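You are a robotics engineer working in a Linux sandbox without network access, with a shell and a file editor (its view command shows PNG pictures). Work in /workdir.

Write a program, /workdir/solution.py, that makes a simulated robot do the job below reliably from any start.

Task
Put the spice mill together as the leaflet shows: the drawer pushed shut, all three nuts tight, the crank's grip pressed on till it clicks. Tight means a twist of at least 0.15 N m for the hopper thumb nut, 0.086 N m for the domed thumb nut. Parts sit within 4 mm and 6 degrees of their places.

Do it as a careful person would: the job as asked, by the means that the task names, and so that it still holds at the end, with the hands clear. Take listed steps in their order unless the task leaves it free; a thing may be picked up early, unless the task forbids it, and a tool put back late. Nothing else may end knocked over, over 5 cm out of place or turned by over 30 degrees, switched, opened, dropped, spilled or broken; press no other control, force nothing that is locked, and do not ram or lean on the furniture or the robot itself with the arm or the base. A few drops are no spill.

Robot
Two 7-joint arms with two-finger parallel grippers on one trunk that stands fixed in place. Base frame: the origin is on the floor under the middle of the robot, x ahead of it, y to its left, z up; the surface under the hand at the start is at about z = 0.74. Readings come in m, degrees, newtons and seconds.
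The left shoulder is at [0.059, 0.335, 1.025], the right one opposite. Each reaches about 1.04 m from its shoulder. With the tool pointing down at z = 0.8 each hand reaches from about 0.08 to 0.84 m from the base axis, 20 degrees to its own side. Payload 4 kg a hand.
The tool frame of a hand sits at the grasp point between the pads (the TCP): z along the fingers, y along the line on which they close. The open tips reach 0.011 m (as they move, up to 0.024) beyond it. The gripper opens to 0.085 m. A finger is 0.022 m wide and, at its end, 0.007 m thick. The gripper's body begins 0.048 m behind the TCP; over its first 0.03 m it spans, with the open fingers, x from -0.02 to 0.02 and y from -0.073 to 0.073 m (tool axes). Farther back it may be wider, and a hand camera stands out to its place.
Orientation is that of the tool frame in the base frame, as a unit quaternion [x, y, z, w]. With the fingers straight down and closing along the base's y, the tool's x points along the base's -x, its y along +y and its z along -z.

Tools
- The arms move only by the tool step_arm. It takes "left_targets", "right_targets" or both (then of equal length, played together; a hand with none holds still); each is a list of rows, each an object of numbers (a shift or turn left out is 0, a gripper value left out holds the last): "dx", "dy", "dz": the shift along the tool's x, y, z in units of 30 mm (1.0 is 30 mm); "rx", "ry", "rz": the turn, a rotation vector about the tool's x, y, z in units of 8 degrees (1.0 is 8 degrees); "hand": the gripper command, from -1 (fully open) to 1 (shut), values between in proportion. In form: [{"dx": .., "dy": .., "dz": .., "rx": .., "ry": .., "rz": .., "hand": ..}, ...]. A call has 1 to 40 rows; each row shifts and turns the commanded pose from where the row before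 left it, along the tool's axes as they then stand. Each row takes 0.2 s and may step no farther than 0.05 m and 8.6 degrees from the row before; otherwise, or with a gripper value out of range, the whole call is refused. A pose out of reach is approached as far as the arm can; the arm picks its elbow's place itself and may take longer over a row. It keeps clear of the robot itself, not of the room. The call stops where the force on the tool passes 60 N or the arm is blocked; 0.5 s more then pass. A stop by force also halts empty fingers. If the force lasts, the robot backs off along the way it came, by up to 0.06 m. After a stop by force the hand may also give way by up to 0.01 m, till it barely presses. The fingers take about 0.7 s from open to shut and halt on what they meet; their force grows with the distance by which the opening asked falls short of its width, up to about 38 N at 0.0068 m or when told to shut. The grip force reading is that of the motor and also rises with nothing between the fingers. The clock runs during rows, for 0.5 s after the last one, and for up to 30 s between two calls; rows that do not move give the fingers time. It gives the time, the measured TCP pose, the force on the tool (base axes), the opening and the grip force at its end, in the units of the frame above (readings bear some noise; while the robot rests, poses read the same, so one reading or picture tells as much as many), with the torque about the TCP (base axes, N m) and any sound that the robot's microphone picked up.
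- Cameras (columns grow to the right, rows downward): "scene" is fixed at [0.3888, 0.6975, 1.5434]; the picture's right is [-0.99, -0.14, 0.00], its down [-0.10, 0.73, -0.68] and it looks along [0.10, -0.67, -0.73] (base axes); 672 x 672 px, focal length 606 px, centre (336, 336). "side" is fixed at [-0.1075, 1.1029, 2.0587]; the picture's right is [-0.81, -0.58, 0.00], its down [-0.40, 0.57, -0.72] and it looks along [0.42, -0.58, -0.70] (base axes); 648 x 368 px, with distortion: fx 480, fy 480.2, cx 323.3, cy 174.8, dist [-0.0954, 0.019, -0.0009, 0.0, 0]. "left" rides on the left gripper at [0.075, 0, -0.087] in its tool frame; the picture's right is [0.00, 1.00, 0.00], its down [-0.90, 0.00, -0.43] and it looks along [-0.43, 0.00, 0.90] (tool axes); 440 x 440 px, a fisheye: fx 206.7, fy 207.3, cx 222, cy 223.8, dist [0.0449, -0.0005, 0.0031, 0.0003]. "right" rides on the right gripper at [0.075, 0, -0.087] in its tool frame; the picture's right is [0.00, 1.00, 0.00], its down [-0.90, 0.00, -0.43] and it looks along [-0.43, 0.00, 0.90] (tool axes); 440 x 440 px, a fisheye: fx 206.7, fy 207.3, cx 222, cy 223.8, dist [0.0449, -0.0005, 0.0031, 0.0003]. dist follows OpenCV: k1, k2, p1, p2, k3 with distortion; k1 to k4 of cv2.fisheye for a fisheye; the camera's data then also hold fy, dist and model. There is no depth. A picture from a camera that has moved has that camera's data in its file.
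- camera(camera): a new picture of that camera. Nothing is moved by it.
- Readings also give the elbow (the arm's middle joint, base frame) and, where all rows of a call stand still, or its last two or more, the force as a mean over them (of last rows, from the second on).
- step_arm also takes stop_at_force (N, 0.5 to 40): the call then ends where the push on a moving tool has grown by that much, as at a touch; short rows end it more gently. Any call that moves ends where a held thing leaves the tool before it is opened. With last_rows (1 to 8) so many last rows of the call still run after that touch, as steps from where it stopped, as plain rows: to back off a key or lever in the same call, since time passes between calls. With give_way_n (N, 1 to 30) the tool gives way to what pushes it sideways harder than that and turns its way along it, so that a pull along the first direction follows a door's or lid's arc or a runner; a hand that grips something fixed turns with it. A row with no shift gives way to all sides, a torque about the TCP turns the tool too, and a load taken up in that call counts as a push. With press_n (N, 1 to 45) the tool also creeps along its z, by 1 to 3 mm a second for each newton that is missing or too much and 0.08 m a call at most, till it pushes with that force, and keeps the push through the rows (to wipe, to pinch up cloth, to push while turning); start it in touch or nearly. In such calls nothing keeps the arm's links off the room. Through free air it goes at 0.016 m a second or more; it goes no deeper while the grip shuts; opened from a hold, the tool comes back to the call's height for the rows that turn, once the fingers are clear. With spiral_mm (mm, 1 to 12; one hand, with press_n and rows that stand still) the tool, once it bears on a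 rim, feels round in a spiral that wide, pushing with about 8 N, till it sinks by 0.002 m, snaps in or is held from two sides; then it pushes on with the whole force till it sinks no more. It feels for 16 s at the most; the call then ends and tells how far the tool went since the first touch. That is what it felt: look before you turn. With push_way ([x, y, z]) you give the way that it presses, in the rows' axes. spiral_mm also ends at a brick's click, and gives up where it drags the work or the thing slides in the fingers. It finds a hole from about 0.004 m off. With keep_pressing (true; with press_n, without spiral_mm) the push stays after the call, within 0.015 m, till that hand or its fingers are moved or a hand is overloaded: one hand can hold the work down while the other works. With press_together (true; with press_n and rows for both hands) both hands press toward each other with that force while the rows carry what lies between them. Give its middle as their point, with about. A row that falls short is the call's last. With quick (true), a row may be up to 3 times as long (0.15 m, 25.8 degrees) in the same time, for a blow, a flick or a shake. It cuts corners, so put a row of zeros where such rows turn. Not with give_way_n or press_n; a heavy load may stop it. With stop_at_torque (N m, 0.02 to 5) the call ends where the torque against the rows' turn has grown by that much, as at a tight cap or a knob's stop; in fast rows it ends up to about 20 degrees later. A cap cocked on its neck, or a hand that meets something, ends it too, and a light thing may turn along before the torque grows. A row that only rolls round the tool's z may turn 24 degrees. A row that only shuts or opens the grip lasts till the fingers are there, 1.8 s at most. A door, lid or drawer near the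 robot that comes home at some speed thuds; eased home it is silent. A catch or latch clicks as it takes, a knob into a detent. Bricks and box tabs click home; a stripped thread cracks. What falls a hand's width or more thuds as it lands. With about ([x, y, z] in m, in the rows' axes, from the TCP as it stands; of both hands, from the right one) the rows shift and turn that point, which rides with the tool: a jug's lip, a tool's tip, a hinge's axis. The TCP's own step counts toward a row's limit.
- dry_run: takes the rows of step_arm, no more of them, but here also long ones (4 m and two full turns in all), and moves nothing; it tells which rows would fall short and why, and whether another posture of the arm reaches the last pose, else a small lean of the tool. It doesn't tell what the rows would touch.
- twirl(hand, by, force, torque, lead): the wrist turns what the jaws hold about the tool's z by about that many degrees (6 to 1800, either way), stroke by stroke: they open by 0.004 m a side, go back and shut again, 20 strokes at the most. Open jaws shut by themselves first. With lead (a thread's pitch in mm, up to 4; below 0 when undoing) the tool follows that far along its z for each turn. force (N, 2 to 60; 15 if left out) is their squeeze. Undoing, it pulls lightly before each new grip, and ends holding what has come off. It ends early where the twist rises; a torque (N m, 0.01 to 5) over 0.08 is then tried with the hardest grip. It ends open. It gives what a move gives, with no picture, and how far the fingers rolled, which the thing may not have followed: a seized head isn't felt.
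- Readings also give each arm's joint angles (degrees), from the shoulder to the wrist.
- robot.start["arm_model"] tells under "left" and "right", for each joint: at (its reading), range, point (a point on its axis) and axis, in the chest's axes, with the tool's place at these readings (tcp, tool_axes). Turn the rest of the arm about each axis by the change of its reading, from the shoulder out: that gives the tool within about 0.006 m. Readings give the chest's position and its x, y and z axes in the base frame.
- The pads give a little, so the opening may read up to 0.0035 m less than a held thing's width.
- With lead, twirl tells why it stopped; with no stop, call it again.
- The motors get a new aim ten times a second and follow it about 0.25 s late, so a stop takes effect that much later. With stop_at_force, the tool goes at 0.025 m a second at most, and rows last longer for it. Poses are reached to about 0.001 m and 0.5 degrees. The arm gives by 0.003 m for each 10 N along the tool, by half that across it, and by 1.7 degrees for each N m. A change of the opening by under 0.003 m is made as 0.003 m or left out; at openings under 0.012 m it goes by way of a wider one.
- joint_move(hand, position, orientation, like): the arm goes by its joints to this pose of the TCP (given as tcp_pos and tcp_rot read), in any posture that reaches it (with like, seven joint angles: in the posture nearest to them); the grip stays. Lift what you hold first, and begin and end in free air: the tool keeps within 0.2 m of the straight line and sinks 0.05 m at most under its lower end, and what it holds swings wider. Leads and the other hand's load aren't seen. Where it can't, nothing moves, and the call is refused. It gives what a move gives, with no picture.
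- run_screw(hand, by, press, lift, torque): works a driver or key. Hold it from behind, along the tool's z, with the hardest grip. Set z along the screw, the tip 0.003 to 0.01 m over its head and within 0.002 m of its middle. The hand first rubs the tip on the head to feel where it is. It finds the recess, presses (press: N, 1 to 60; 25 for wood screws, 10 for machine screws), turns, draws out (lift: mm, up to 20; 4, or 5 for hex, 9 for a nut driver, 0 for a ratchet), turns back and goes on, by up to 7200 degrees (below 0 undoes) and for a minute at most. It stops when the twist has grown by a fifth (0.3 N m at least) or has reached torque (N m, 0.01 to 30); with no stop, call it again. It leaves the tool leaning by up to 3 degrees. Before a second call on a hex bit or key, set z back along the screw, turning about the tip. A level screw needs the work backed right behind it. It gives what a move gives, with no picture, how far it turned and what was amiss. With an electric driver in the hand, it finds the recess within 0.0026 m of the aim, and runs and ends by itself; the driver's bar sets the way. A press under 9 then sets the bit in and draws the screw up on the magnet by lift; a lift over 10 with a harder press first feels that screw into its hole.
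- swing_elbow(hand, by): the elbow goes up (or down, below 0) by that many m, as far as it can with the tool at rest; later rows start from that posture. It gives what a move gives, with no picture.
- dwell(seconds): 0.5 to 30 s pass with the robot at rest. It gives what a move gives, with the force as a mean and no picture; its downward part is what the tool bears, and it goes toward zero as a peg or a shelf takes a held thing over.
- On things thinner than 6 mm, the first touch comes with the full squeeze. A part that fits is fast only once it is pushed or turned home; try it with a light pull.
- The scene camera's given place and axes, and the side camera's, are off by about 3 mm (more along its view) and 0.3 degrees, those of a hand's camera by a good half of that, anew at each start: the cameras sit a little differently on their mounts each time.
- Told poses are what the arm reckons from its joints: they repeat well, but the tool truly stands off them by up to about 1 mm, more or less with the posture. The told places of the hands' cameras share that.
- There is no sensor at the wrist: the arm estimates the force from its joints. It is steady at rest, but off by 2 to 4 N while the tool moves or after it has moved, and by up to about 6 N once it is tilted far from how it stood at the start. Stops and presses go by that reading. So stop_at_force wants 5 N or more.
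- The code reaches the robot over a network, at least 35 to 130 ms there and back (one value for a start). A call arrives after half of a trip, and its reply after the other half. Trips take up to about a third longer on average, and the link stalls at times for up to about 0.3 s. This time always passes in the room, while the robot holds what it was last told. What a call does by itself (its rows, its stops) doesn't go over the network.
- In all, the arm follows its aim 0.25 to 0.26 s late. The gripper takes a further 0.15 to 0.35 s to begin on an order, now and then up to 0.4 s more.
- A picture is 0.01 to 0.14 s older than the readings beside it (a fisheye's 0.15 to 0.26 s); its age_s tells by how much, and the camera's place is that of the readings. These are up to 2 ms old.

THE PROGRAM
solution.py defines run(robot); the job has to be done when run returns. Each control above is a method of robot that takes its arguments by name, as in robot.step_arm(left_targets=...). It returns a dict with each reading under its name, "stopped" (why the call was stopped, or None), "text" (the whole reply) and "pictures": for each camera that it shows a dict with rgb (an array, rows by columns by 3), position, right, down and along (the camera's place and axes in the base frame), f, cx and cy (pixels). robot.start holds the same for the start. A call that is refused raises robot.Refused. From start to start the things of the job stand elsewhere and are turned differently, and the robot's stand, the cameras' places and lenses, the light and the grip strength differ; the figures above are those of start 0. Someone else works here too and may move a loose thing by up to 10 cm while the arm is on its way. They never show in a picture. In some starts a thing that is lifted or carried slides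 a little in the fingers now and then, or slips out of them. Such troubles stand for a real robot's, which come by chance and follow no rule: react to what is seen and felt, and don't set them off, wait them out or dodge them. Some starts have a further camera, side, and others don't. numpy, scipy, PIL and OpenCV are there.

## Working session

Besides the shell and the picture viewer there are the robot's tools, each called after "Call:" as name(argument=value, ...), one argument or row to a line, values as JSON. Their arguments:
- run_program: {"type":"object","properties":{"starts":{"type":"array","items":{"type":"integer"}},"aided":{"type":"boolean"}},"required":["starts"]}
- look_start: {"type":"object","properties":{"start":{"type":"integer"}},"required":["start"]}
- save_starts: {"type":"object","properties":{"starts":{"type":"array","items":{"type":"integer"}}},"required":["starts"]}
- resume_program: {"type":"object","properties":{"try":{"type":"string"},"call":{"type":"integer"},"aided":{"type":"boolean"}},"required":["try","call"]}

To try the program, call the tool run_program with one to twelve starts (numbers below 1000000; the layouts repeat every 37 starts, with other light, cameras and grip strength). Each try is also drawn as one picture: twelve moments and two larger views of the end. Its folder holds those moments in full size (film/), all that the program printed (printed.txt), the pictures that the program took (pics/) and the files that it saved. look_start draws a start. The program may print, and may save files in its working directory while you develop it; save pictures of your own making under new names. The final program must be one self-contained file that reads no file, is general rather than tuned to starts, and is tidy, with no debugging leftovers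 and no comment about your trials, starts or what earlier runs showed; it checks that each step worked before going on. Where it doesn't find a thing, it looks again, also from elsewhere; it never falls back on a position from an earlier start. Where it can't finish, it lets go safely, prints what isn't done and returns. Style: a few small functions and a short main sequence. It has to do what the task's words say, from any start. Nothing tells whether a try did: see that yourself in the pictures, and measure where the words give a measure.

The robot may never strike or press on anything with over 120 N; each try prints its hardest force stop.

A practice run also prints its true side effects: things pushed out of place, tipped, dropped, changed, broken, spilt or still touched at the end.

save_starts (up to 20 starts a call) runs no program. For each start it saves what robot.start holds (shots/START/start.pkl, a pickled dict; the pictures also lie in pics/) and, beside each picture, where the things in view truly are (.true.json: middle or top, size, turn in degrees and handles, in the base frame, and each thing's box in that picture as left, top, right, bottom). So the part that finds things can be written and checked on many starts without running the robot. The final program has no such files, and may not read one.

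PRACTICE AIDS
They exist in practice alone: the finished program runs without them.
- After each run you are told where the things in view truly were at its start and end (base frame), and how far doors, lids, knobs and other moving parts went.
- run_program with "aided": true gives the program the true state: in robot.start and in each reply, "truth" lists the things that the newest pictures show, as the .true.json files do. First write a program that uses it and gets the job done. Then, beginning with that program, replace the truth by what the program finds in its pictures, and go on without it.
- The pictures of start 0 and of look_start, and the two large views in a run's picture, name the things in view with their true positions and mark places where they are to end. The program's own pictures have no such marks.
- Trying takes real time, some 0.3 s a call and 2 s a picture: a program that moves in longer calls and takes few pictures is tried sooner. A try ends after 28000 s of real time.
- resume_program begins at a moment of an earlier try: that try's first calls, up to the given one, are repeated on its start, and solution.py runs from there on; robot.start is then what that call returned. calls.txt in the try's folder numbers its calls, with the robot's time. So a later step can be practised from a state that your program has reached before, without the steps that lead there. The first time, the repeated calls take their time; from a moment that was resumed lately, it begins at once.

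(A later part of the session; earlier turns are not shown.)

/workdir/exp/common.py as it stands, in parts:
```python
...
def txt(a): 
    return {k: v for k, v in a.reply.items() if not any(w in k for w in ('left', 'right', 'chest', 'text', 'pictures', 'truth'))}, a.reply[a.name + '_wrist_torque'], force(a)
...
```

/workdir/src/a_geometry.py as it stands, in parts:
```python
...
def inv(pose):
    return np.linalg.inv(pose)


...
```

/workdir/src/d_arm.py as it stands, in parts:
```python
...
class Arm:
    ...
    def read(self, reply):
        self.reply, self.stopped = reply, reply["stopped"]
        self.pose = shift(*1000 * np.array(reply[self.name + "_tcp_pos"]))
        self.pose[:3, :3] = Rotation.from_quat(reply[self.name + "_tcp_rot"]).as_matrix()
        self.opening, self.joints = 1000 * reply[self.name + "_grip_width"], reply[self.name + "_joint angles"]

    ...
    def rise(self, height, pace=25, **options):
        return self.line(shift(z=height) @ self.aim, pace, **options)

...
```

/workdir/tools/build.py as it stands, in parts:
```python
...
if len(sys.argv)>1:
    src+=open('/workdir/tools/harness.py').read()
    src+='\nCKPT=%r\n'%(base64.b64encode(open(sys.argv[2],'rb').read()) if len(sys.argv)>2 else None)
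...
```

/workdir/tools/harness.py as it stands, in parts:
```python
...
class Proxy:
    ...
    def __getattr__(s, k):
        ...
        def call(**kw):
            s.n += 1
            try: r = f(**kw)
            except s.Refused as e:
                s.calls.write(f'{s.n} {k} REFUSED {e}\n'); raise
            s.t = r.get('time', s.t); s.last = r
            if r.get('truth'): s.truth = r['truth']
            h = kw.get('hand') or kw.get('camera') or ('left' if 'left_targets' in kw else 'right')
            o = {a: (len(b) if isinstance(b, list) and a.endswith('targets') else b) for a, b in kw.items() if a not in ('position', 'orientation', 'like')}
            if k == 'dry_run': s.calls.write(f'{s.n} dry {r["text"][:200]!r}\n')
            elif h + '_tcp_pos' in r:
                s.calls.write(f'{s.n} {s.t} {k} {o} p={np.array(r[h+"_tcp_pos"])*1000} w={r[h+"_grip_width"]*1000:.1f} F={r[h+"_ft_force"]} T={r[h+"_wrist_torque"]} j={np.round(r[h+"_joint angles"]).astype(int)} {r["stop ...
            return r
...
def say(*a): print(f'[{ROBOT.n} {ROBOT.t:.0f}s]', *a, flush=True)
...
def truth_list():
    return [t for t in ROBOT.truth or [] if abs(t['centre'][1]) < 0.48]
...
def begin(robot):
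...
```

```bash
cd /workdir; grep -v "truth \(drawer\|hopper\|ring\|second\)" $(ls -d runs/* | tail -1)/log.txt
```

```text
[252 0s] (np.float64(-1.3122111835856647), 30, 180, 30) ([np.float64(0.0), np.float64(0.0), np.float64(18.803847577293368), np.float64(19.9985870644565)], [array([ 44.5,  52.1, -20. , 124.3,  94.8,  62.9,   8.7]), array([-11.5,  36.1, -20. , 137.4,   5.9, -18.9,  21.9])])
[257 506s] [ 486.  -138.2  760.4] yaw 155.5 tilt 78.0 to 156 (np.float64(0.7662913503716775), 57)
[260 512s] gripped 26.8
[262 513s] in hand grip [-0.2  0.1  0.8] [0.  0.8 0. ] support 0.77 42
[266 521s] in hand grip [-0.1 -0.1  0.3] [-0.   0.1 -0. ] support 0.85 41
[267 523s] [ 480.2 -230.   751.8] yaw 30.1 tilt 0.2 None
[270 525s] ([0.481, -0.231, 0.77], -141.0, 0)
[277 539s] [ 27.   45.  -20.   65.1  14.7  72.3 -16. ]
[283 593s] twirl [530.2 -20.3 919.9] yaw -91.5 tilt 179.7 to -162 ({'stopped': 'the twist at the wrist rose to the torque asked for', 'time': 592.9, 'fingers rolled': 417.0, 'strokes': 5}, [0.11, 0.34, 0.01], [2.5, -0.4, -0.6]) 36.4 [24.7, 46.0, -25.2, 64.6, 18.4, 73.1, 43.1]
    truth case [531. -19. 794.] -89.0 0 belief-truth [-1.1 -1.4  0.4]
    truth crank [529. -62. 890.] -92.0 0 belief-truth [-0.5 -0.3 -0.3]
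    truth spindle [531. -20. 861.] 171.0 0 belief-truth [-0.6 -0.2 -0.3]
    truth domed nut [531. -20. 902.] 74.0 0 belief-truth [-0.4  0.   6.4]
[285 615s] twirl [533.2 -20.2 919.7] yaw -91.5 tilt 179.7 to -109 ({'stopped': None, 'time': 614.6, 'fingers rolled': 180.0, 'strokes': 3}, [-0.06, 0.23, 0.04], [1.5, 0.9, -0.2]) 35.6 [25.5, 45.9, -23.0, 64.3, 16.9, 72.9, 44.5]
    truth case [533. -20. 794.] -89.0 0 belief-truth [-3.1 -0.4  0.4]
    truth crank [530. -62. 890.] -95.0 0 belief-truth [-1.5 -0.3 -0.3]
    truth spindle [534. -21. 861.] 168.0 0 belief-truth [-3.6  0.8 -0.3]
    truth domed nut [534. -21. 902.] 12.0 0 belief-truth [-3.4  1.   6.4]
    truth case [533. -20. 794.] -89.0 0 belief-truth [-3.1 -0.4  0.4]
    truth crank [530. -62. 890.] -95.0 0 belief-truth [-1.5 -0.3 -0.3]
    truth spindle [534. -21. 861.] 168.0 0 belief-truth [-3.6  0.8 -0.3]
    truth domed nut [534. -21. 902.] 12.0 0 belief-truth [-3.4  1.   6.4]
[298 635s] refine grip [ 480.  -230.5  752. ] yaw -0.0 tilt 0.0 moved [-0.3 -0.5  0. ] support 0.76 85
[300 637s] refine grip [ 480.1 -230.8  752. ] yaw -0.0 tilt 0.0 moved [ 0.1 -0.3  0. ] support 0.75 90
[303 641s] gripped 26.4 24.6
[305 642s] in hand grip [ 0.2 -0.1 -0. ] [ 0. -0.  0.] support 0.73 64
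[309 646s] in hand grip [ 0.2 -0.  -0. ] [0.  0.2 0. ] support 0.71 65
[309 646s] refine crank [533.2 -20.5 879.6] yaw -95.3 tilt 0.0 moved [ 2.9 -0.4 -0.2] support 0.68 276
[311 648s] in hand grip [ 0.1  0.  -0. ] [ 0.   0.2 -0. ] support 0.69 66
[311 648s] refine crank [533.5 -20.5 879.4] yaw -95.4 tilt 0.0 moved [ 0.3 -0.  -0.2] support 0.66 269
[312 649s] checkpoint grip_above
[313 651s] down [86.1 -0.1  5.9] [-0.7, -1.0, 2.4] None
[316 653s] press 6 [86.7  0.5  2.6] ({'stopped': None, 'time': 653.0}, [-0.13, -0.11, -0.03], [-0.9, -3.7, 3.6]) ([0.526, -0.107, 0.9], -146.0, 0) ([0.53, -0.064, 0.887], -95.0, 4)
[319 655s] press 10 [88.5  1.7  0.2] ({'stopped': None, 'time': 654.7}, [-0.27, 0.1, 0.0], [0.4, -4.5, 8.2]) ([0.527, -0.109, 0.897], -146.0, 0) ([0.53, -0.066, 0.886], -94.0, 6)
[322 656s] press 15 [89.   3.1 -1.3] ({'stopped': None, 'time': 656.4}, [-0.19, 0.1, -0.03], [-0.5, -7.0, 14.2]) ([0.528, -0.109, 0.896], -146.0, 0) ([0.53, -0.067, 0.886], -93.0, 7)
[325 658s] press 20 [89.4  3.1 -7.7] ({'stopped': None, 'time': 658.0}, [-0.03, 0.03, -0.06], [0.2, -7.7, 16.0]) ([0.527, -0.11, 0.895], -146.0, 1) ([0.53, -0.067, 0.885], -93.0, 8)
[328 660s] press 25 [ 89.7   3.6 -17.7] ({'stopped': None, 'time': 659.7}, [0.05, -0.03, 0.02], [-1.4, -8.8, 18.4]) ([0.526, -0.112, 0.893], -146.0, 3) ([0.529, -0.068, 0.884], -93.0, 9)
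[331 661s] press 30 [ 90.7   3.8 -20.6] ({'stopped': None, 'time': 661.4}, [0.58, -0.07, 0.26], [-4.3, -12.9, 27.6]) ([0.526, -0.113, 0.89], -146.0, 4) ([0.528, -0.07, 0.883], -93.0, 11)
    truth case [534. -16. 794.] -89.0 0 belief-truth [-4.1 -4.4  0.4]
    truth crank [533. -61. 888.] -92.0 4 belief-truth [-3.3 -1.6  1.3]
    truth spindle [534. -17. 862.] 172.0 4 belief-truth [-3.6 -3.2 -1.3]
    truth grip [ 532. -105.  900.] -141.0 4 belief-truth [ -3.2  -6.4 -23. ]
    truth domed nut [534. -20. 903.] 16.0 4 belief-truth [-3.4  0.   5.4]
```

```bash
cd /workdir; grep -n "^31[2-4]\|^283\|^285\|sound\|heard" runs/021_start27/calllog.txt | cut -c1-330; grep -il "click" runs/*/* 2>/dev/null | head; grep -h "sound\|heard" runs/0[01]*/calllog.txt | head -5 | cut -c1-300; cat runs/021_start27/printed.txt | head
```

```text
27:283 592.9 twirl {'hand': 'left', 'by': 720, 'lead': 1.0, 'force': 15, 'torque': 0.15} p=[530.2 -20.3 919.9] w=36.4 F=[2.5, -0.4, -0.6] T=[0.11, 0.34, 0.01] j=[ 25  46 -25  65  18  73  43] the twist at the wrist rose to the torque asked for []
28:285 614.6 twirl {'hand': 'left', 'by': 180, 'lead': 1.0, 'force': 15, 'torque': 0.45} p=[533.2 -20.2 919.7] w=35.6 F=[1.5, 0.9, -0.2] T=[-0.06, 0.23, 0.04] j=[ 26  46 -23  64  17  73  44]  []
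48:312 648.9 joint_move {'hand': 'right'} p=[ 525.4 -105.7  941.8] w=26.4 F=[0.5, -0.6, 0.9] T=[0.11, 0.06, -0.05] j=[  56   41   56   82  146  -75 -154]  []
49:313 651.4 step_arm {'right_targets': 10, 'stop_at_force': 5} p=[ 524.9 -106.5  924.5] w=26.4 F=[-0.7, -1.0, 2.4] T=[-0.06, -0.11, 0.01] j=[  56   42   55   84  145  -73 -153]  []
50:314 653.0 step_arm {'right_targets': 5, 'press_n': 6} p=[ 525.4 -107.1  921.2] w=26.4 F=[-0.9, -3.7, 3.6] T=[-0.13, -0.11, -0.03] j=[  56   43   55   84  145  -72 -153]  []
runs/004_start0/domed_thumb_nut0_2.pkl
runs/004_start0/grinding_ring0_1.pkl
runs/004_start0/hopper0_0.pkl
runs/006_start30/hopper_thumb_nut0_left0.pkl
runs/006_start30/mill_case0_left1.pkl
runs/006_start30/mill_case0_right1.pkl
runs/006_start30/mill_drawer0_left2.pkl
runs/006_start30/mill_spindle0_left4.pkl
runs/006_start35/crank_grip0_right5.pkl
runs/006_start35/mill_case0_left3.pkl
```

View /workdir/runs/021_start27/film.png

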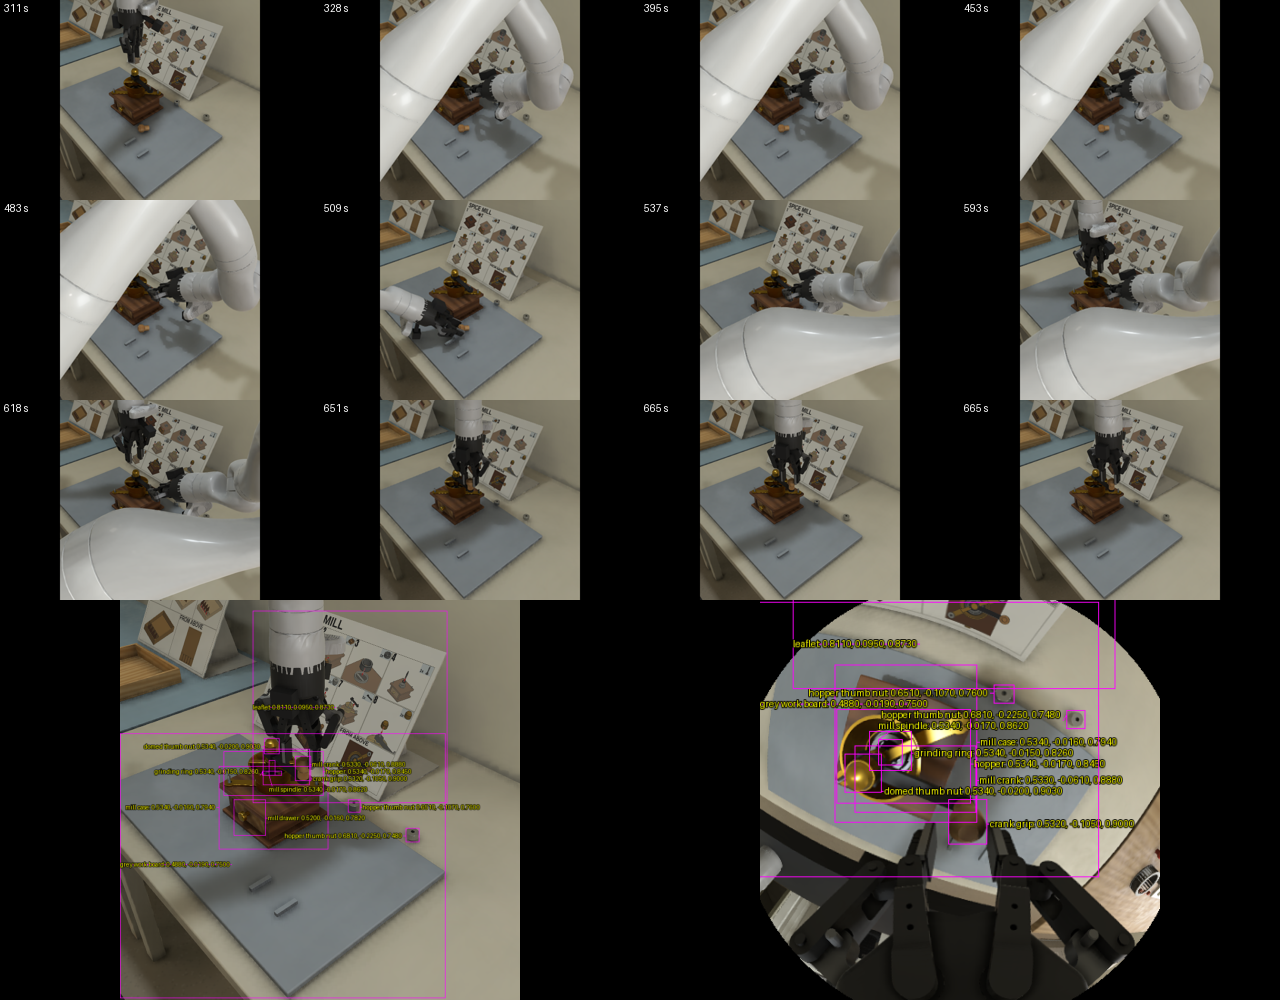

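```bash
cd /workdir; python3 - <<'E'
p='tools/harness.py'; s=open(p).read()
s=s.replace('''{[(a, r[a]) for a in r if "sound" in a or "heard" in a]}''','''{[(a, r[a]) for a in r if not a.startswith(("left_", "right_", "chest", "text", "pictures", "truth", "time", "stopped", "left j", "right j"))] or ""}''')
open(p,'w').write(s)
E
cat > exp/e13.py <<'E'
def run(robot):
    global ARMS
    bench, arms = begin(robot); L, R = ARMS = arms; T = bench.things; case = bench.case; d = T['drawer']
    try:
        g = T['grip']; a = R; c = T['crank']
        hz = lambda: (inv(c.pose) @ a.pose @ a.in_hand)[:3, 3]
        def gap():
            ROBOT.camera(camera='right'); t = {x['name']: x for x in truth_list()}; k, q = t['mill crank'], t['crank grip']
            return q['centre'][2], k['centre'][2], k['tilt'], round(q['centre'][2] * 1000 - 18 - (k['centre'][2] * 1000 - 4 - 43 * np.sin(np.radians(k['tilt']))), 1)
        for k in range(13):
            a.rise(-2, 1); say('down', hz(), txt(a), gap(), [l for l in a.reply['text'].split('\n') if not l.startswith(('left', 'right', 'chest', 'time', 'truth'))][:3])
        for k in range(7):
            a.rise(3, 1); say('up', hz(), txt(a), gap())
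    except Exception: traceback.print_exc(file=sys.stdout)
E
./b e13 runs/021_start27/ck_grip_above.pkl
```

```text
819 lines
```

Call:
resume_program(
  try="021_start27",
  call=312,
  aided=true,
)

```text
start 27: the program ran to its end; ended at 676 s after 40 calls; force stops 0; side effects: sm knob is still touched; picture: runs/022_start27/film.png
truly, at the start (base frame, m): mill case middle [0.523, -0.019, 0.794], turned -91.0 degrees; mill drawer middle [0.498, 0.271, 0.774], turned -177.0 degrees; grinding ring middle [0.625, 0.145, 0.76], turned -179.0 degrees; mill spindle middle [0.509, 0.113, 0.795], turned -50.0 degrees; hopper middle [0.576, -0.21, 0.779], turned -91.0 degrees; mill crank middle [0.407, -0.185, 0.77], turned -91.0 degrees; hopper thumb nut middle [0.681, -0.225, 0.748], turned -2.0 degrees; hopper thumb nut middle [0.651, -0.107, 0.76], turned 159.0 degrees; domed thumb nut middle [0.344, -0.267, 0.762], turned -105.0 degrees; crank grip middle [0.47, -0.133, 0.765], turned -21.0 degrees; grey work board middle [0.488, -0.019, 0.75], turned -91.0 degrees; leaflet middle [0.811, 0.095, 0.873], turned -90.0 degrees
truly, at the end (base frame, m): mill case middle [0.533, -0.02, 0.794], turned -89.0 degrees; mill drawer middle [0.519, -0.02, 0.782], turned -89.0 degrees; grinding ring middle [0.534, -0.018, 0.826], turned 91.0 degrees; mill spindle middle [0.534, -0.019, 0.862], turned 168.0 degrees; hopper middle [0.533, -0.02, 0.845], turned 136.0 degrees; mill crank middle [0.529, -0.063, 0.888], turned -96.0 degrees; hopper thumb nut middle [0.681, -0.225, 0.748], turned -2.0 degrees; hopper thumb nut middle [0.651, -0.107, 0.76], turned 159.0 degrees; domed thumb nut middle [0.533, -0.021, 0.903], turned 12.0 degrees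; crank grip middle [0.525, -0.105, 0.912], turned -146.0 degrees; grey work board middle [0.488, -0.019, 0.75], turned -91.0 degrees; leaflet middle [0.811, 0.095, 0.873], turned -90.0 degrees
```

```bash
cd /workdir; cut -c1-300 $(ls -d runs/* | tail -1)/log.txt
```

```text
[314 651s] down [85.4 -0.1 21. ] ({'stopped': None, 'time': 651.3}, [0.09, 0.1, -0.05], [0.6, 0.0, 0.2]) (0.918, 0.89, 0, np.float64(14.0)) []
[316 652s] down [85.4  0.1 18.9] ({'stopped': None, 'time': 652.5}, [0.05, -0.1, -0.06], [-0.7, 0.0, -0.1]) (0.916, 0.89, 0, np.float64(12.0)) []
[318 654s] down [85.5 -0.  16.7] ({'stopped': None, 'time': 653.7}, [0.02, -0.17, -0.04], [-1.0, 0.3, -0.2]) (0.914, 0.89, 0, np.float64(10.0)) []
[320 655s] down [85.7  0.1 14.5] ({'stopped': None, 'time': 654.9}, [-0.07, -0.15, -0.02], [-0.3, 0.9, -1.0]) (0.912, 0.89, 0, np.float64(8.0)) []
[322 656s] down [85.5  0.3 12.4] ({'stopped': None, 'time': 656.1}, [-0.08, -0.13, -0.03], [-0.1, 1.0, -0.3]) (0.91, 0.89, 0, np.float64(6.0)) []
[324 657s] down [84.8 -0.4 10.6] ({'stopped': None, 'time': 657.4}, [0.07, -0.16, -0.06], [-0.1, 0.2, -0.4]) (0.908, 0.89, 0, np.float64(4.0)) []
[326 659s] down [84.6 -0.5  8.7] ({'stopped': None, 'time': 658.6}, [0.12, -0.13, 0.0], [0.0, -0.2, -0.1]) (0.906, 0.89, 0, np.float64(2.0)) []
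[328 660s] down [85.6 -0.2  7. ] ({'stopped': None, 'time': 659.8}, [0.04, -0.16, 0.04], [-0.2, -1.2, 1.5]) (0.904, 0.889, 1, np.float64(1.8)) []
[330 661s] down [85.4  0.1  5.6] ({'stopped': None, 'time': 661.0}, [-0.08, -0.12, 0.05], [-0.1, -2.0, 3.1]) (0.903, 0.889, 2, np.float64(1.5)) []
[332 662s] down [86.2  0.1  3.6] ({'stopped': None, 'time': 662.2}, [-0.02, -0.07, 0.01], [0.3, -3.0, 3.7]) (0.901, 0.888, 4, np.float64(2.0)) []
[334 664s] down [87.1  0.4  2.2] ({'stopped': None, 'time': 663.5}, [0.09, -0.05, -0.01], [-0.1, -4.8, 5.1]) (0.899, 0.887, 5, np.float64(1.7)) []
[336 665s] down [87.9  1.   1.3] ({'stopped': None, 'time': 664.7}, [-0.01, -0.02, 0.0], [-0.1, -6.1, 7.8]) (0.899, 0.887, 5, np.float64(1.7)) []
[338 666s] down [88.   1.6  0.7] ({'stopped': None, 'time': 665.9}, [0.04, -0.05, -0.02], [0.3, -6.3, 9.4]) (0.898, 0.886, 6, np.float64(2.5)) []
[340 667s] up [87.9  0.8  1.2] ({'stopped': None, 'time': 667.3}, [-0.02, 0.01, -0.03], [0.9, -5.1, 5.0]) (0.898, 0.887, 6, np.float64(1.5))
[342 669s] up [87.   0.   1.9] ({'stopped': None, 'time': 668.7}, [-0.06, -0.06, -0.04], [0.5, -4.1, 3.6]) (0.899, 0.887, 5, np.float64(1.7))
[344 670s] up [85.4 -0.2  3.9] ({'stopped': None, 'time': 670.1}, [0.06, -0.24, 0.02], [-0.4, -2.1, 0.9]) (0.901, 0.888, 4, np.float64(2.0))
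[346 672s] up [84.8 -0.3  7.1] ({'stopped': None, 'time': 671.5}, [-0.04, -0.2, 0.01], [-0.5, 0.7, 0.1]) (0.904, 0.888, 3, np.float64(4.3))
[348 673s] up [84.9 -0.2 10.2] ({'stopped': None, 'time': 673.0}, [0.11, -0.18, -0.04], [-0.4, -0.2, 0.2]) (0.907, 0.888, 3, np.float64(7.3))
[350 674s] up [84.9 -0.4 12.2] ({'stopped': None, 'time': 674.4}, [0.07, -0.2, -0.1], [-0.4, 0.1, -0.6]) (0.909, 0.888, 3, np.float64(9.3))
[352 676s] up [84.9 -0.5 15. ] ({'stopped': None, 'time': 675.8}, [0.16, -0.07, -0.03], [0.2, -0.7, 0.4]) (0.912, 0.888, 3, np.float64(12.3))
```

```bash
cd /workdir; ls; ls src exp tools runs; wc -l src/* exp/* tools/*; cat src/a_geometry.py src/b_parts.py
```

```text
b
exp
pics
runs
shots
solution.py
src
start0
tools
exp:
common.py
e1.py
e10.py
e11.py
e12.py
e13.py
e2.py
e3.py
e4.py
e5.py
e6.py
e7.py
e8.py
e9.py

runs:
003_start24
004_start0
005_start0
006_start30
006_start35
007_start27
008_start27
009_start27
010_start27
011_start27
012_start27
013_start27
014_start27
015_start27
016_start27
017_start27
018_start27
019_start27
020_start27
021_start27
022_start27

src:
a_geometry.py
b_parts.py
c_vision.py
d_arm.py
e_bench.py

tools:
base.py
build.py
dev.py
dims.py
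grid.py
harness.py
mont.py
show.py
truth.py
  195 src/a_geometry.py
  106 src/b_parts.py
  111 src/c_vision.py
  187 src/d_arm.py
   57 src/e_bench.py
   70 exp/common.py
   29 exp/e1.py
   44 exp/e10.py
   26 exp/e11.py
   48 exp/e12.py
   14 exp/e13.py
   45 exp/e2.py
   34 exp/e3.py
   30 exp/e4.py
   19 exp/e5.py
   15 exp/e6.py
   24 exp/e7.py
   30 exp/e8.py
   29 exp/e9.py
   95 tools/base.py
    8 tools/build.py
   35 tools/dev.py
   55 tools/dims.py
   20 tools/grid.py
   77 tools/harness.py
   11 tools/mont.py
   14 tools/show.py
    8 tools/truth.py
 1436 total
"""Assembles the spice mill. Lengths are in mm, angles in degrees, poses are 4 x 4 matrices."""
import functools
import itertools
import re
import time

import cv2
import numpy as np
from scipy import ndimage
from scipy.spatial import cKDTree
from scipy.spatial.transform import Rotation

# ---------------------------------------------------------------- poses

X, Y, Z = np.eye(3)


def unit(v):
    return v / (np.linalg.norm(v, axis=-1, keepdims=True) + 1e-12)


def shift(x=0.0, y=0.0, z=0.0):
    pose = np.eye(4)
    pose[:3, 3] = x, y, z
    return pose


def turn(axis, degrees):
    pose = np.eye(4)
    pose[:3, :3] = Rotation.from_rotvec(np.radians(degrees) * np.asarray(axis, float)).as_matrix()
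    return pose


def inv(pose):
    return np.linalg.inv(pose)


def apply(pose, points):
    return np.asarray(points, float) @ pose[:3, :3].T + pose[:3, 3]


def rotvec(pose):
    return np.degrees(Rotation.from_matrix(pose[:3, :3]).as_rotvec())


def tilt_of(pose):
    return np.degrees(np.arccos(np.clip(pose[2, 2], -1, 1)))


def heading(vector):
    return np.degrees(np.arctan2(vector[1], vector[0]))


def wrap(angle, period=360):
    return (angle + period / 2) % period - period / 2


def upright(pose):
    """The pose with its z axis set vertical by the shortest turn."""
    level = turn(unit(np.cross(pose[:3, 2], Z)), tilt_of(pose)) @ pose
    level[:3, 3] = pose[:3, 3]
    return level


# ---------------------------------------------------------------- shapes

class Box:
    bands = ()

    def __init__(self, x, y, z):
        self.low, self.high = np.array([x, y, z], float).T

    def inside(self, points):
        return np.all((points >= self.low) & (points <= self.high), -1)

    def creases(self, spacing):
        """Points on the edges, each with the normals of the two faces that meet there."""
        middle, half, axes = (self.low + self.high) / 2, (self.high - self.low) / 2, np.eye(3)
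        for k, a, b in itertools.product(range(3), (-1, 1), (-1, 1)):
            count = max(1, round(2 * half[k] / spacing))
            along = (np.arange(count)[:, None] + 0.5) / count * 2 - 1
            first, second = a * axes[k - 1], b * axes[k - 2]
            for point in middle + half * (along * axes[k] + first + second):
                yield point, first, second


class Lathe:
    """A turned solid; its profile runs anticlockwise through (radius, height) pairs."""

    def __init__(self, profile, pose=np.eye(4)):
        self.profile, self.pose = np.array(profile, float).reshape(-1, 2), pose
        ends = np.roll(self.profile, -1, 0)
        self.normals = unit(ends - self.profile) @ [[0, -1], [1, 0]]
        self.bands = [band for band in zip(self.profile, ends, self.normals) if band[2][0] > 0.1]
        r, z = self.profile[:, 0].max(), self.profile[:, 1]
        corners = apply(pose, [[-r, -r, z.min()], [r, r, z.max()]])
        self.low, self.high = corners.min(0), corners.max(0)

    def inside(self, points):
        local = apply(inv(self.pose), points)
        r, z, odd = np.hypot(local[..., 0], local[..., 1]), local[..., 2], False
        for (r0, z0), (r1, z1) in zip(self.profile, np.roll(self.profile, -1, 0)):
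            if z0 != z1:
                odd = odd ^ (((z0 > z) != (z1 > z)) & (r < r0 + (z - z0) * (r1 - r0) / (z1 - z0)))
        return odd

    def creases(self, spacing):
        for (r, z), first, second in zip(self.profile, np.roll(self.normals, 1, 0), self.normals):
            count = max(10, round(2 * np.pi * r / spacing)) if r > 0 else 0
            for angle in np.linspace(0, 2 * np.pi, count, endpoint=False):
                plane = np.array([[np.cos(angle), np.sin(angle), 0], Z]) @ self.pose[:3, :3].T
                yield (r, z) @ plane + self.pose[:3, 3], first @ plane, second @ plane

    def contour(self, eye, spacing):
        """Where the view from eye grazes the round faces: points, tangents and normals."""
        e = apply(inv(self.pose), eye)
        for start, end, normal in self.bands:
            cosine = (start[0] - normal[1] * (e[2] - start[1]) / normal[0]) / (np.hypot(e[0], e[1]) + 1e-9)
            count = max(1, round(np.hypot(*(end - start)) / spacing))
            for side in (-1, 1) if abs(cosine) < 1 else ():
                angle = np.arctan2(e[1], e[0]) + side * np.arccos(cosine)
                plane = np.array([[np.cos(angle), np.sin(angle), 0], Z]) @ self.pose[:3, :3].T
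                points = (start + (np.arange(count)[:, None] + 0.5) / count * (end - start)) @ plane
                yield np.stack(np.broadcast_arrays(points + self.pose[:3, 3], unit(end - start) @ plane,
                                                   normal @ plane), 1)


def tube(inner, outer, low, high, pose=np.eye(4)):
    return Lathe([inner, low, outer, low, outer, high, inner, high], pose)


class Shape:
    """A union of boxes and turned solids that tells which of its edges an eye sees."""

    def __init__(self, *solids, spacing=2.0, cell=0.5):
        self.solids, self.spacing, self.cell = solids, spacing, cell
        self.low = np.min([s.low for s in solids], 0) - 1.25 * cell
        self.high = np.max([s.high for s in solids], 0) + 2 * cell
        points, first, second = np.array([c for s in solids for c in s.creases(spacing)]).transpose(1, 0, 2)
        outward = unit(first + second)
        flush = self.inside(points + 0.2 * first - 0.1 * second) | self.inside(points + 0.2 * second - 0.1 * first)
        square = np.abs(np.sum(first * second, 1)) < 0.3
        real = ~(flush & square) | self.inside(points + 0.2 * outward)
        self.edges = np.stack([points, unit(np.cross(first, second)), outward], 1)[real]
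        self.faces = np.stack([first, second], 1)[real]
        self.cells = np.zeros(np.ceil((self.high - self.low) / cell).astype(int), bool)
        for solid in solids:
            part = tuple(map(slice, *(((np.array([solid.low, solid.high]) - self.low) / cell).astype(int) + [[0], [1]])))
            self.cells[part] |= solid.inside(self.low + cell * (np.moveaxis(np.mgrid[part], 0, -1) + 0.5))
        skin = self.low + cell * (np.argwhere(self.cells & ~ndimage.binary_erosion(self.cells)) + 0.5)
        _, sparse = np.unique(np.floor(skin / (1.5 * spacing)), axis=0, return_index=True)
        self.skin = np.concatenate([skin[sparse], points])

    def inside(self, points):
        return np.any([s.inside(points) for s in self.solids], 0)

    def hides(self, points, eye):
        """Which points lie behind or in this shape, seen from eye."""
        rays = eye - points
        length = np.linalg.norm(rays, axis=1, keepdims=True)
        rays = rays / length + 1e-9
        bounds = np.stack([self.low - points, self.high - points]) / rays
        near, far = np.maximum(bounds.min(0).max(1), 1.5 * self.cell), np.minimum(bounds.max(0).min(1), length[:, 0])
        hit = near < far
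        if hit.any():
            steps = near[hit, None] + (far - near)[hit, None] * np.linspace(0, 1, 48) ** 1.5
            index = (points[hit, None] + steps[..., None] * rays[hit, None] - self.low) / self.cell
            index = np.clip(index.astype(int), 0, np.array(self.cells.shape) - 1)
            hit[hit] = self.cells[index[..., 0], index[..., 1], index[..., 2]].any(1)
        return hit

    def outline(self, eye):
        """The visible edge points with their tangents and outward directions, and which of them bound the shape."""
        facing = np.einsum('nkj,nj->nk', self.faces, unit(eye - self.edges[:, 0])) > 0.03
        sharp = np.sum(self.faces[:, 0] * self.faces[:, 1], 1) < 0.75
        shown = np.where(sharp, facing.any(1), facing.sum(1) == 1)
        edges = np.concatenate([self.edges[shown]] + [
            line for s in self.solids if s.bands for line in s.contour(eye, self.spacing)])
        lifted = edges[:, 0] + 1.2 * self.cell * edges[:, 2]
        seen = ~self.hides(lifted, eye)
        buried = ~seen & self.inside(lifted)
        if buried.any():
            seen[buried] = ~self.hides(edges[buried, 0] + 3 * self.cell * unit(eye - edges[buried, 0]), eye)
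        return edges[seen]


class Wire:
    """Straight edges that are always in sight, each given by its two ends."""

    def __init__(self, lines, spacing):
        self.edges = np.array([(point, unit(end - start), 0 * end) for start, end in np.array(lines, float)
                               for point in np.linspace(start, end, round(np.linalg.norm(end - start) / spacing) + 1)])

    def outline(self, eye):
        return self.edges


# ---------------------------------------------------------------- the things on the table

TABLE_TOP, BOARD_TOP = 740.0, 752.0
FLOOR, DECK, STUD, STUD_TOP, CRANK_SEAT, CRANK_PIN = 8.0, 66.0, 56.0, 84.0, 62.0, 85.0


def square(half, low, high):
    return Box((-half, half), (-half, half), (low, high))


def rod(radius, low, high, pose=np.eye(4)):
    return Lathe([0, low, radius, low, radius, high, 0, high], pose)


def pair(x, y, z):
    """A box and its mirror image across x = 0."""
    return Box(x, y, z), Box((-x[1], -x[0]), y, z)


class Thing:
    """Something on the table. Its own z axis points up when it stands on its foot, which is at z = 0.

    It rests at one of the tilts and looks the same when turned by period (0 for a round thing). It is held across
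    its y axis where it is width wide, with the fingertips down at tips; waist is its hold for setting it upright.
    """

    def __init__(self, name, shape, tilts=(0,), period=0, width=0, tips=0, waist=0, offset=(0, 0)):
        self.name, self.shape, self.tilts, self.period = name, shape, tilts, period
        self.width, self.tips, self.waist, self.offset = width, tips, waist, offset
        self.middle = (shape.low + shape.high) / 2
        self.pose = None
        self.seat = None


def make_things():
    case = Shape(square(69.8, 0, 9.6), square(69.8, 56.3, 65.5), *pair((47.5, 60), (-58.5, 58.5), (9.6, 56.3)),
                 Box((-47.5, 47.5), (46, 58.5), (9.6, 56.3)), tube(22, 26, 65.5, 71.5),
                 rod(3, 65.5, STUD_TOP, shift(STUD, STUD)), rod(3, 65.5, STUD_TOP, shift(-STUD, -STUD)),
                 spacing=3, cell=1)
    drawer = Shape(*pair((41, 46), (-52, 52), (0, 43.4)), Box((-41, 41), (-52, -47), (0, 43.4)),
                   Box((-41, 41), (47, 52), (0, 43.4)), Box((-41, 41), (-47, 47), (0, 5)),
                   Lathe([0, 0, 3, 0, 3, 8, 9, 10, 9, 16, 6, 18, 0, 18], shift(0, -52, 23.5) @ turn(X, 90)),
                   spacing=3, cell=1)
    spindle = Shape(Lathe([0, 0, 13.7, 0, 13.7, 2.6, 5, 18.6, 5, CRANK_SEAT, 0, CRANK_SEAT]),
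                    square(3.5, CRANK_SEAT, 73), rod(3, 73, 85), spacing=1.5)
    hopper = Shape(Lathe([26.7, 0, 30, 0, 30, 14, 41, 48, 38, 48, 26.7, 12]), tube(5.8, 11, 40, 54),
                   *pair((9, 38), (-4.8, 4.8), (46, 49.7)), *pair((29, 75), (-7.8, 7.8), (0, 3.8)),
                   tube(3.7, 10.3, 0, 3.8, shift(79.2)), tube(3.7, 10.3, 0, 3.8, shift(-79.2)), cell=0.7)
    crank = Shape(*pair((4, 11), (-11, 11), (0, 11.8)), Box((-4, 4), (-11, -4), (0, 11.8)),
                  Box((-4, 4), (4, 11), (0, 11.8)), Box((11, 79), (-6.6, 6.6), (0, 6)),
                  rod(10, 0, 6, shift(CRANK_PIN)), rod(2.8, 6, 19.3, shift(CRANK_PIN)), spacing=1.5)
    nut = Shape(Lathe([2.8, 0, 7, 0, 7, 5.3, 11, 5.3, 11, 17, 2.8, 17]), spacing=1.5)
    dome = Shape(Lathe([3, 0, 12, 0, 12, 12, 10.5, 12, 9, 17.3, 3.6, 21, 0, 21, 0, 12, 3, 12]), spacing=1.5)
    grip = Shape(Lathe([3, 0, 8.8, 0, 8.8, 15, 12.8, 19.6, 13.7, 28.8, 11.9, 31.6, 6.4, 36, 0, 36, 0, 14, 3, 14]),
                 spacing=1.5)
    board = Shape(Box((-165, 165), (-300, 300), (0, 12)), Box((-100, -60), (-129, -121), (12, 20)),
                  Box((-100, -60), (-192, -184), (12, 20)), spacing=5, cell=2)
    board.skin = np.concatenate([board.edges[:, 0], board.skin[board.skin[:, 2] > 13]])
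    things = [Thing("board", board, period=360),
              Thing("leaflet", Shape(Box((0, 4), (-210, 210), (0, 326)), spacing=6, cell=2), (36,), 360),
              Thing("case", case, (0,), 360, 52, DECK + 0.7),
              Thing("drawer", drawer, (0, 9), 360, 5, 25, offset=(24, -49.5)),
              Thing("hopper", hopper, (0, 15), 180, 22, 39),
              Thing("crank", crank, (0,), 360, 22, 2),
              Thing("spindle", spindle, (0, 98, 70, 55), 0, 10, 45, 36),
              Thing("ring", Shape(tube(15, 21, 0, 15.5)), (0, 25), 0, 42, 7.5, 9),
              Thing("grip", grip, (80, 0, 137, 180), 0, 27, 16, 27),
              Thing("domed nut", dome, (0, 90, 120, 153), 0, 24, 3, 8),
              Thing("first nut", nut, (0, 90, 180), 0, 22, 7, 11),
              Thing("second nut", nut, (0, 90, 180), 0, 22, 7, 11)]
    return {thing.name: thing for thing in things}


# ---------------------------------------------------------------- the hand

FULL_OPENING = 85.0
DOWN = turn(Y, 180)
CAMERA_MOUNT = shift(75, 0, -87.3) @ turn(Y, -25.46) @ turn(Z, 90)
PAD_EDGES = np.array([[-11, 42.93, -24.3, -11, 42.93, 5.7], [-6, 43, 11.06, 6, 43, 11.06],
                      [11, 44.5, 7.44, 11, 48, 7.44], [11, 49.52, -24.3, 11, 49.52, 5.7],
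                      [11, 44.32, -24.3, 11, 44.32, 5.7], [11, 44.5, -26.86, 11, 48.5, -26.86]]).reshape(-1, 2, 3)
OPEN_PADS = Wire(np.concatenate([PAD_EDGES, PAD_EDGES * [1, -1, 1]]), 1.0)
CORNERS = np.array(list(itertools.product((0, 1), repeat=3)))


def tip_reach(opening):
    """How far the fingertips stand beyond the TCP."""
    return np.sqrt(57 ** 2 - (opening / 2 - 6) ** 2) - 32.8


def hand_boxes(opening):
    """The half of the hand at y > 0 as boxes (low and high corner): finger, links, palm, wrist and fittings."""
    y, z = opening / 2, tip_reach(opening)
    return np.array([[-6, y, z - 4, 6, y + 7, z], [-11, y, z - 10, 11, y + 7.5, z - 3.6],
                     [-11, y, z - 38, 11, y + 13, z - 10],
                     [-15, y + 2, z - 50, 15, y + 26, z - 35], [-20, y, z - 68, 20, min(73, y + 45), z - 50],
                     [-20, 0, -100, 20, 44, -48], [-20, 0, -100, 20, 73, z - 68], [-40, 0, -200, 40, 40, -100],
                     [-47, 0, -370, 47, 47, -200], [-58, 0, -124, -37, 20, -82], [37, 0, -125, 99, 15, -81],
                     [38, 0, -182, 86, 47, -129]]).reshape(-1, 2, 3)


def box_corners(boxes):
    corners = boxes[:, CORNERS, np.arange(3)]
    return np.concatenate([corners, corners * [1, -1, 1]])
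```

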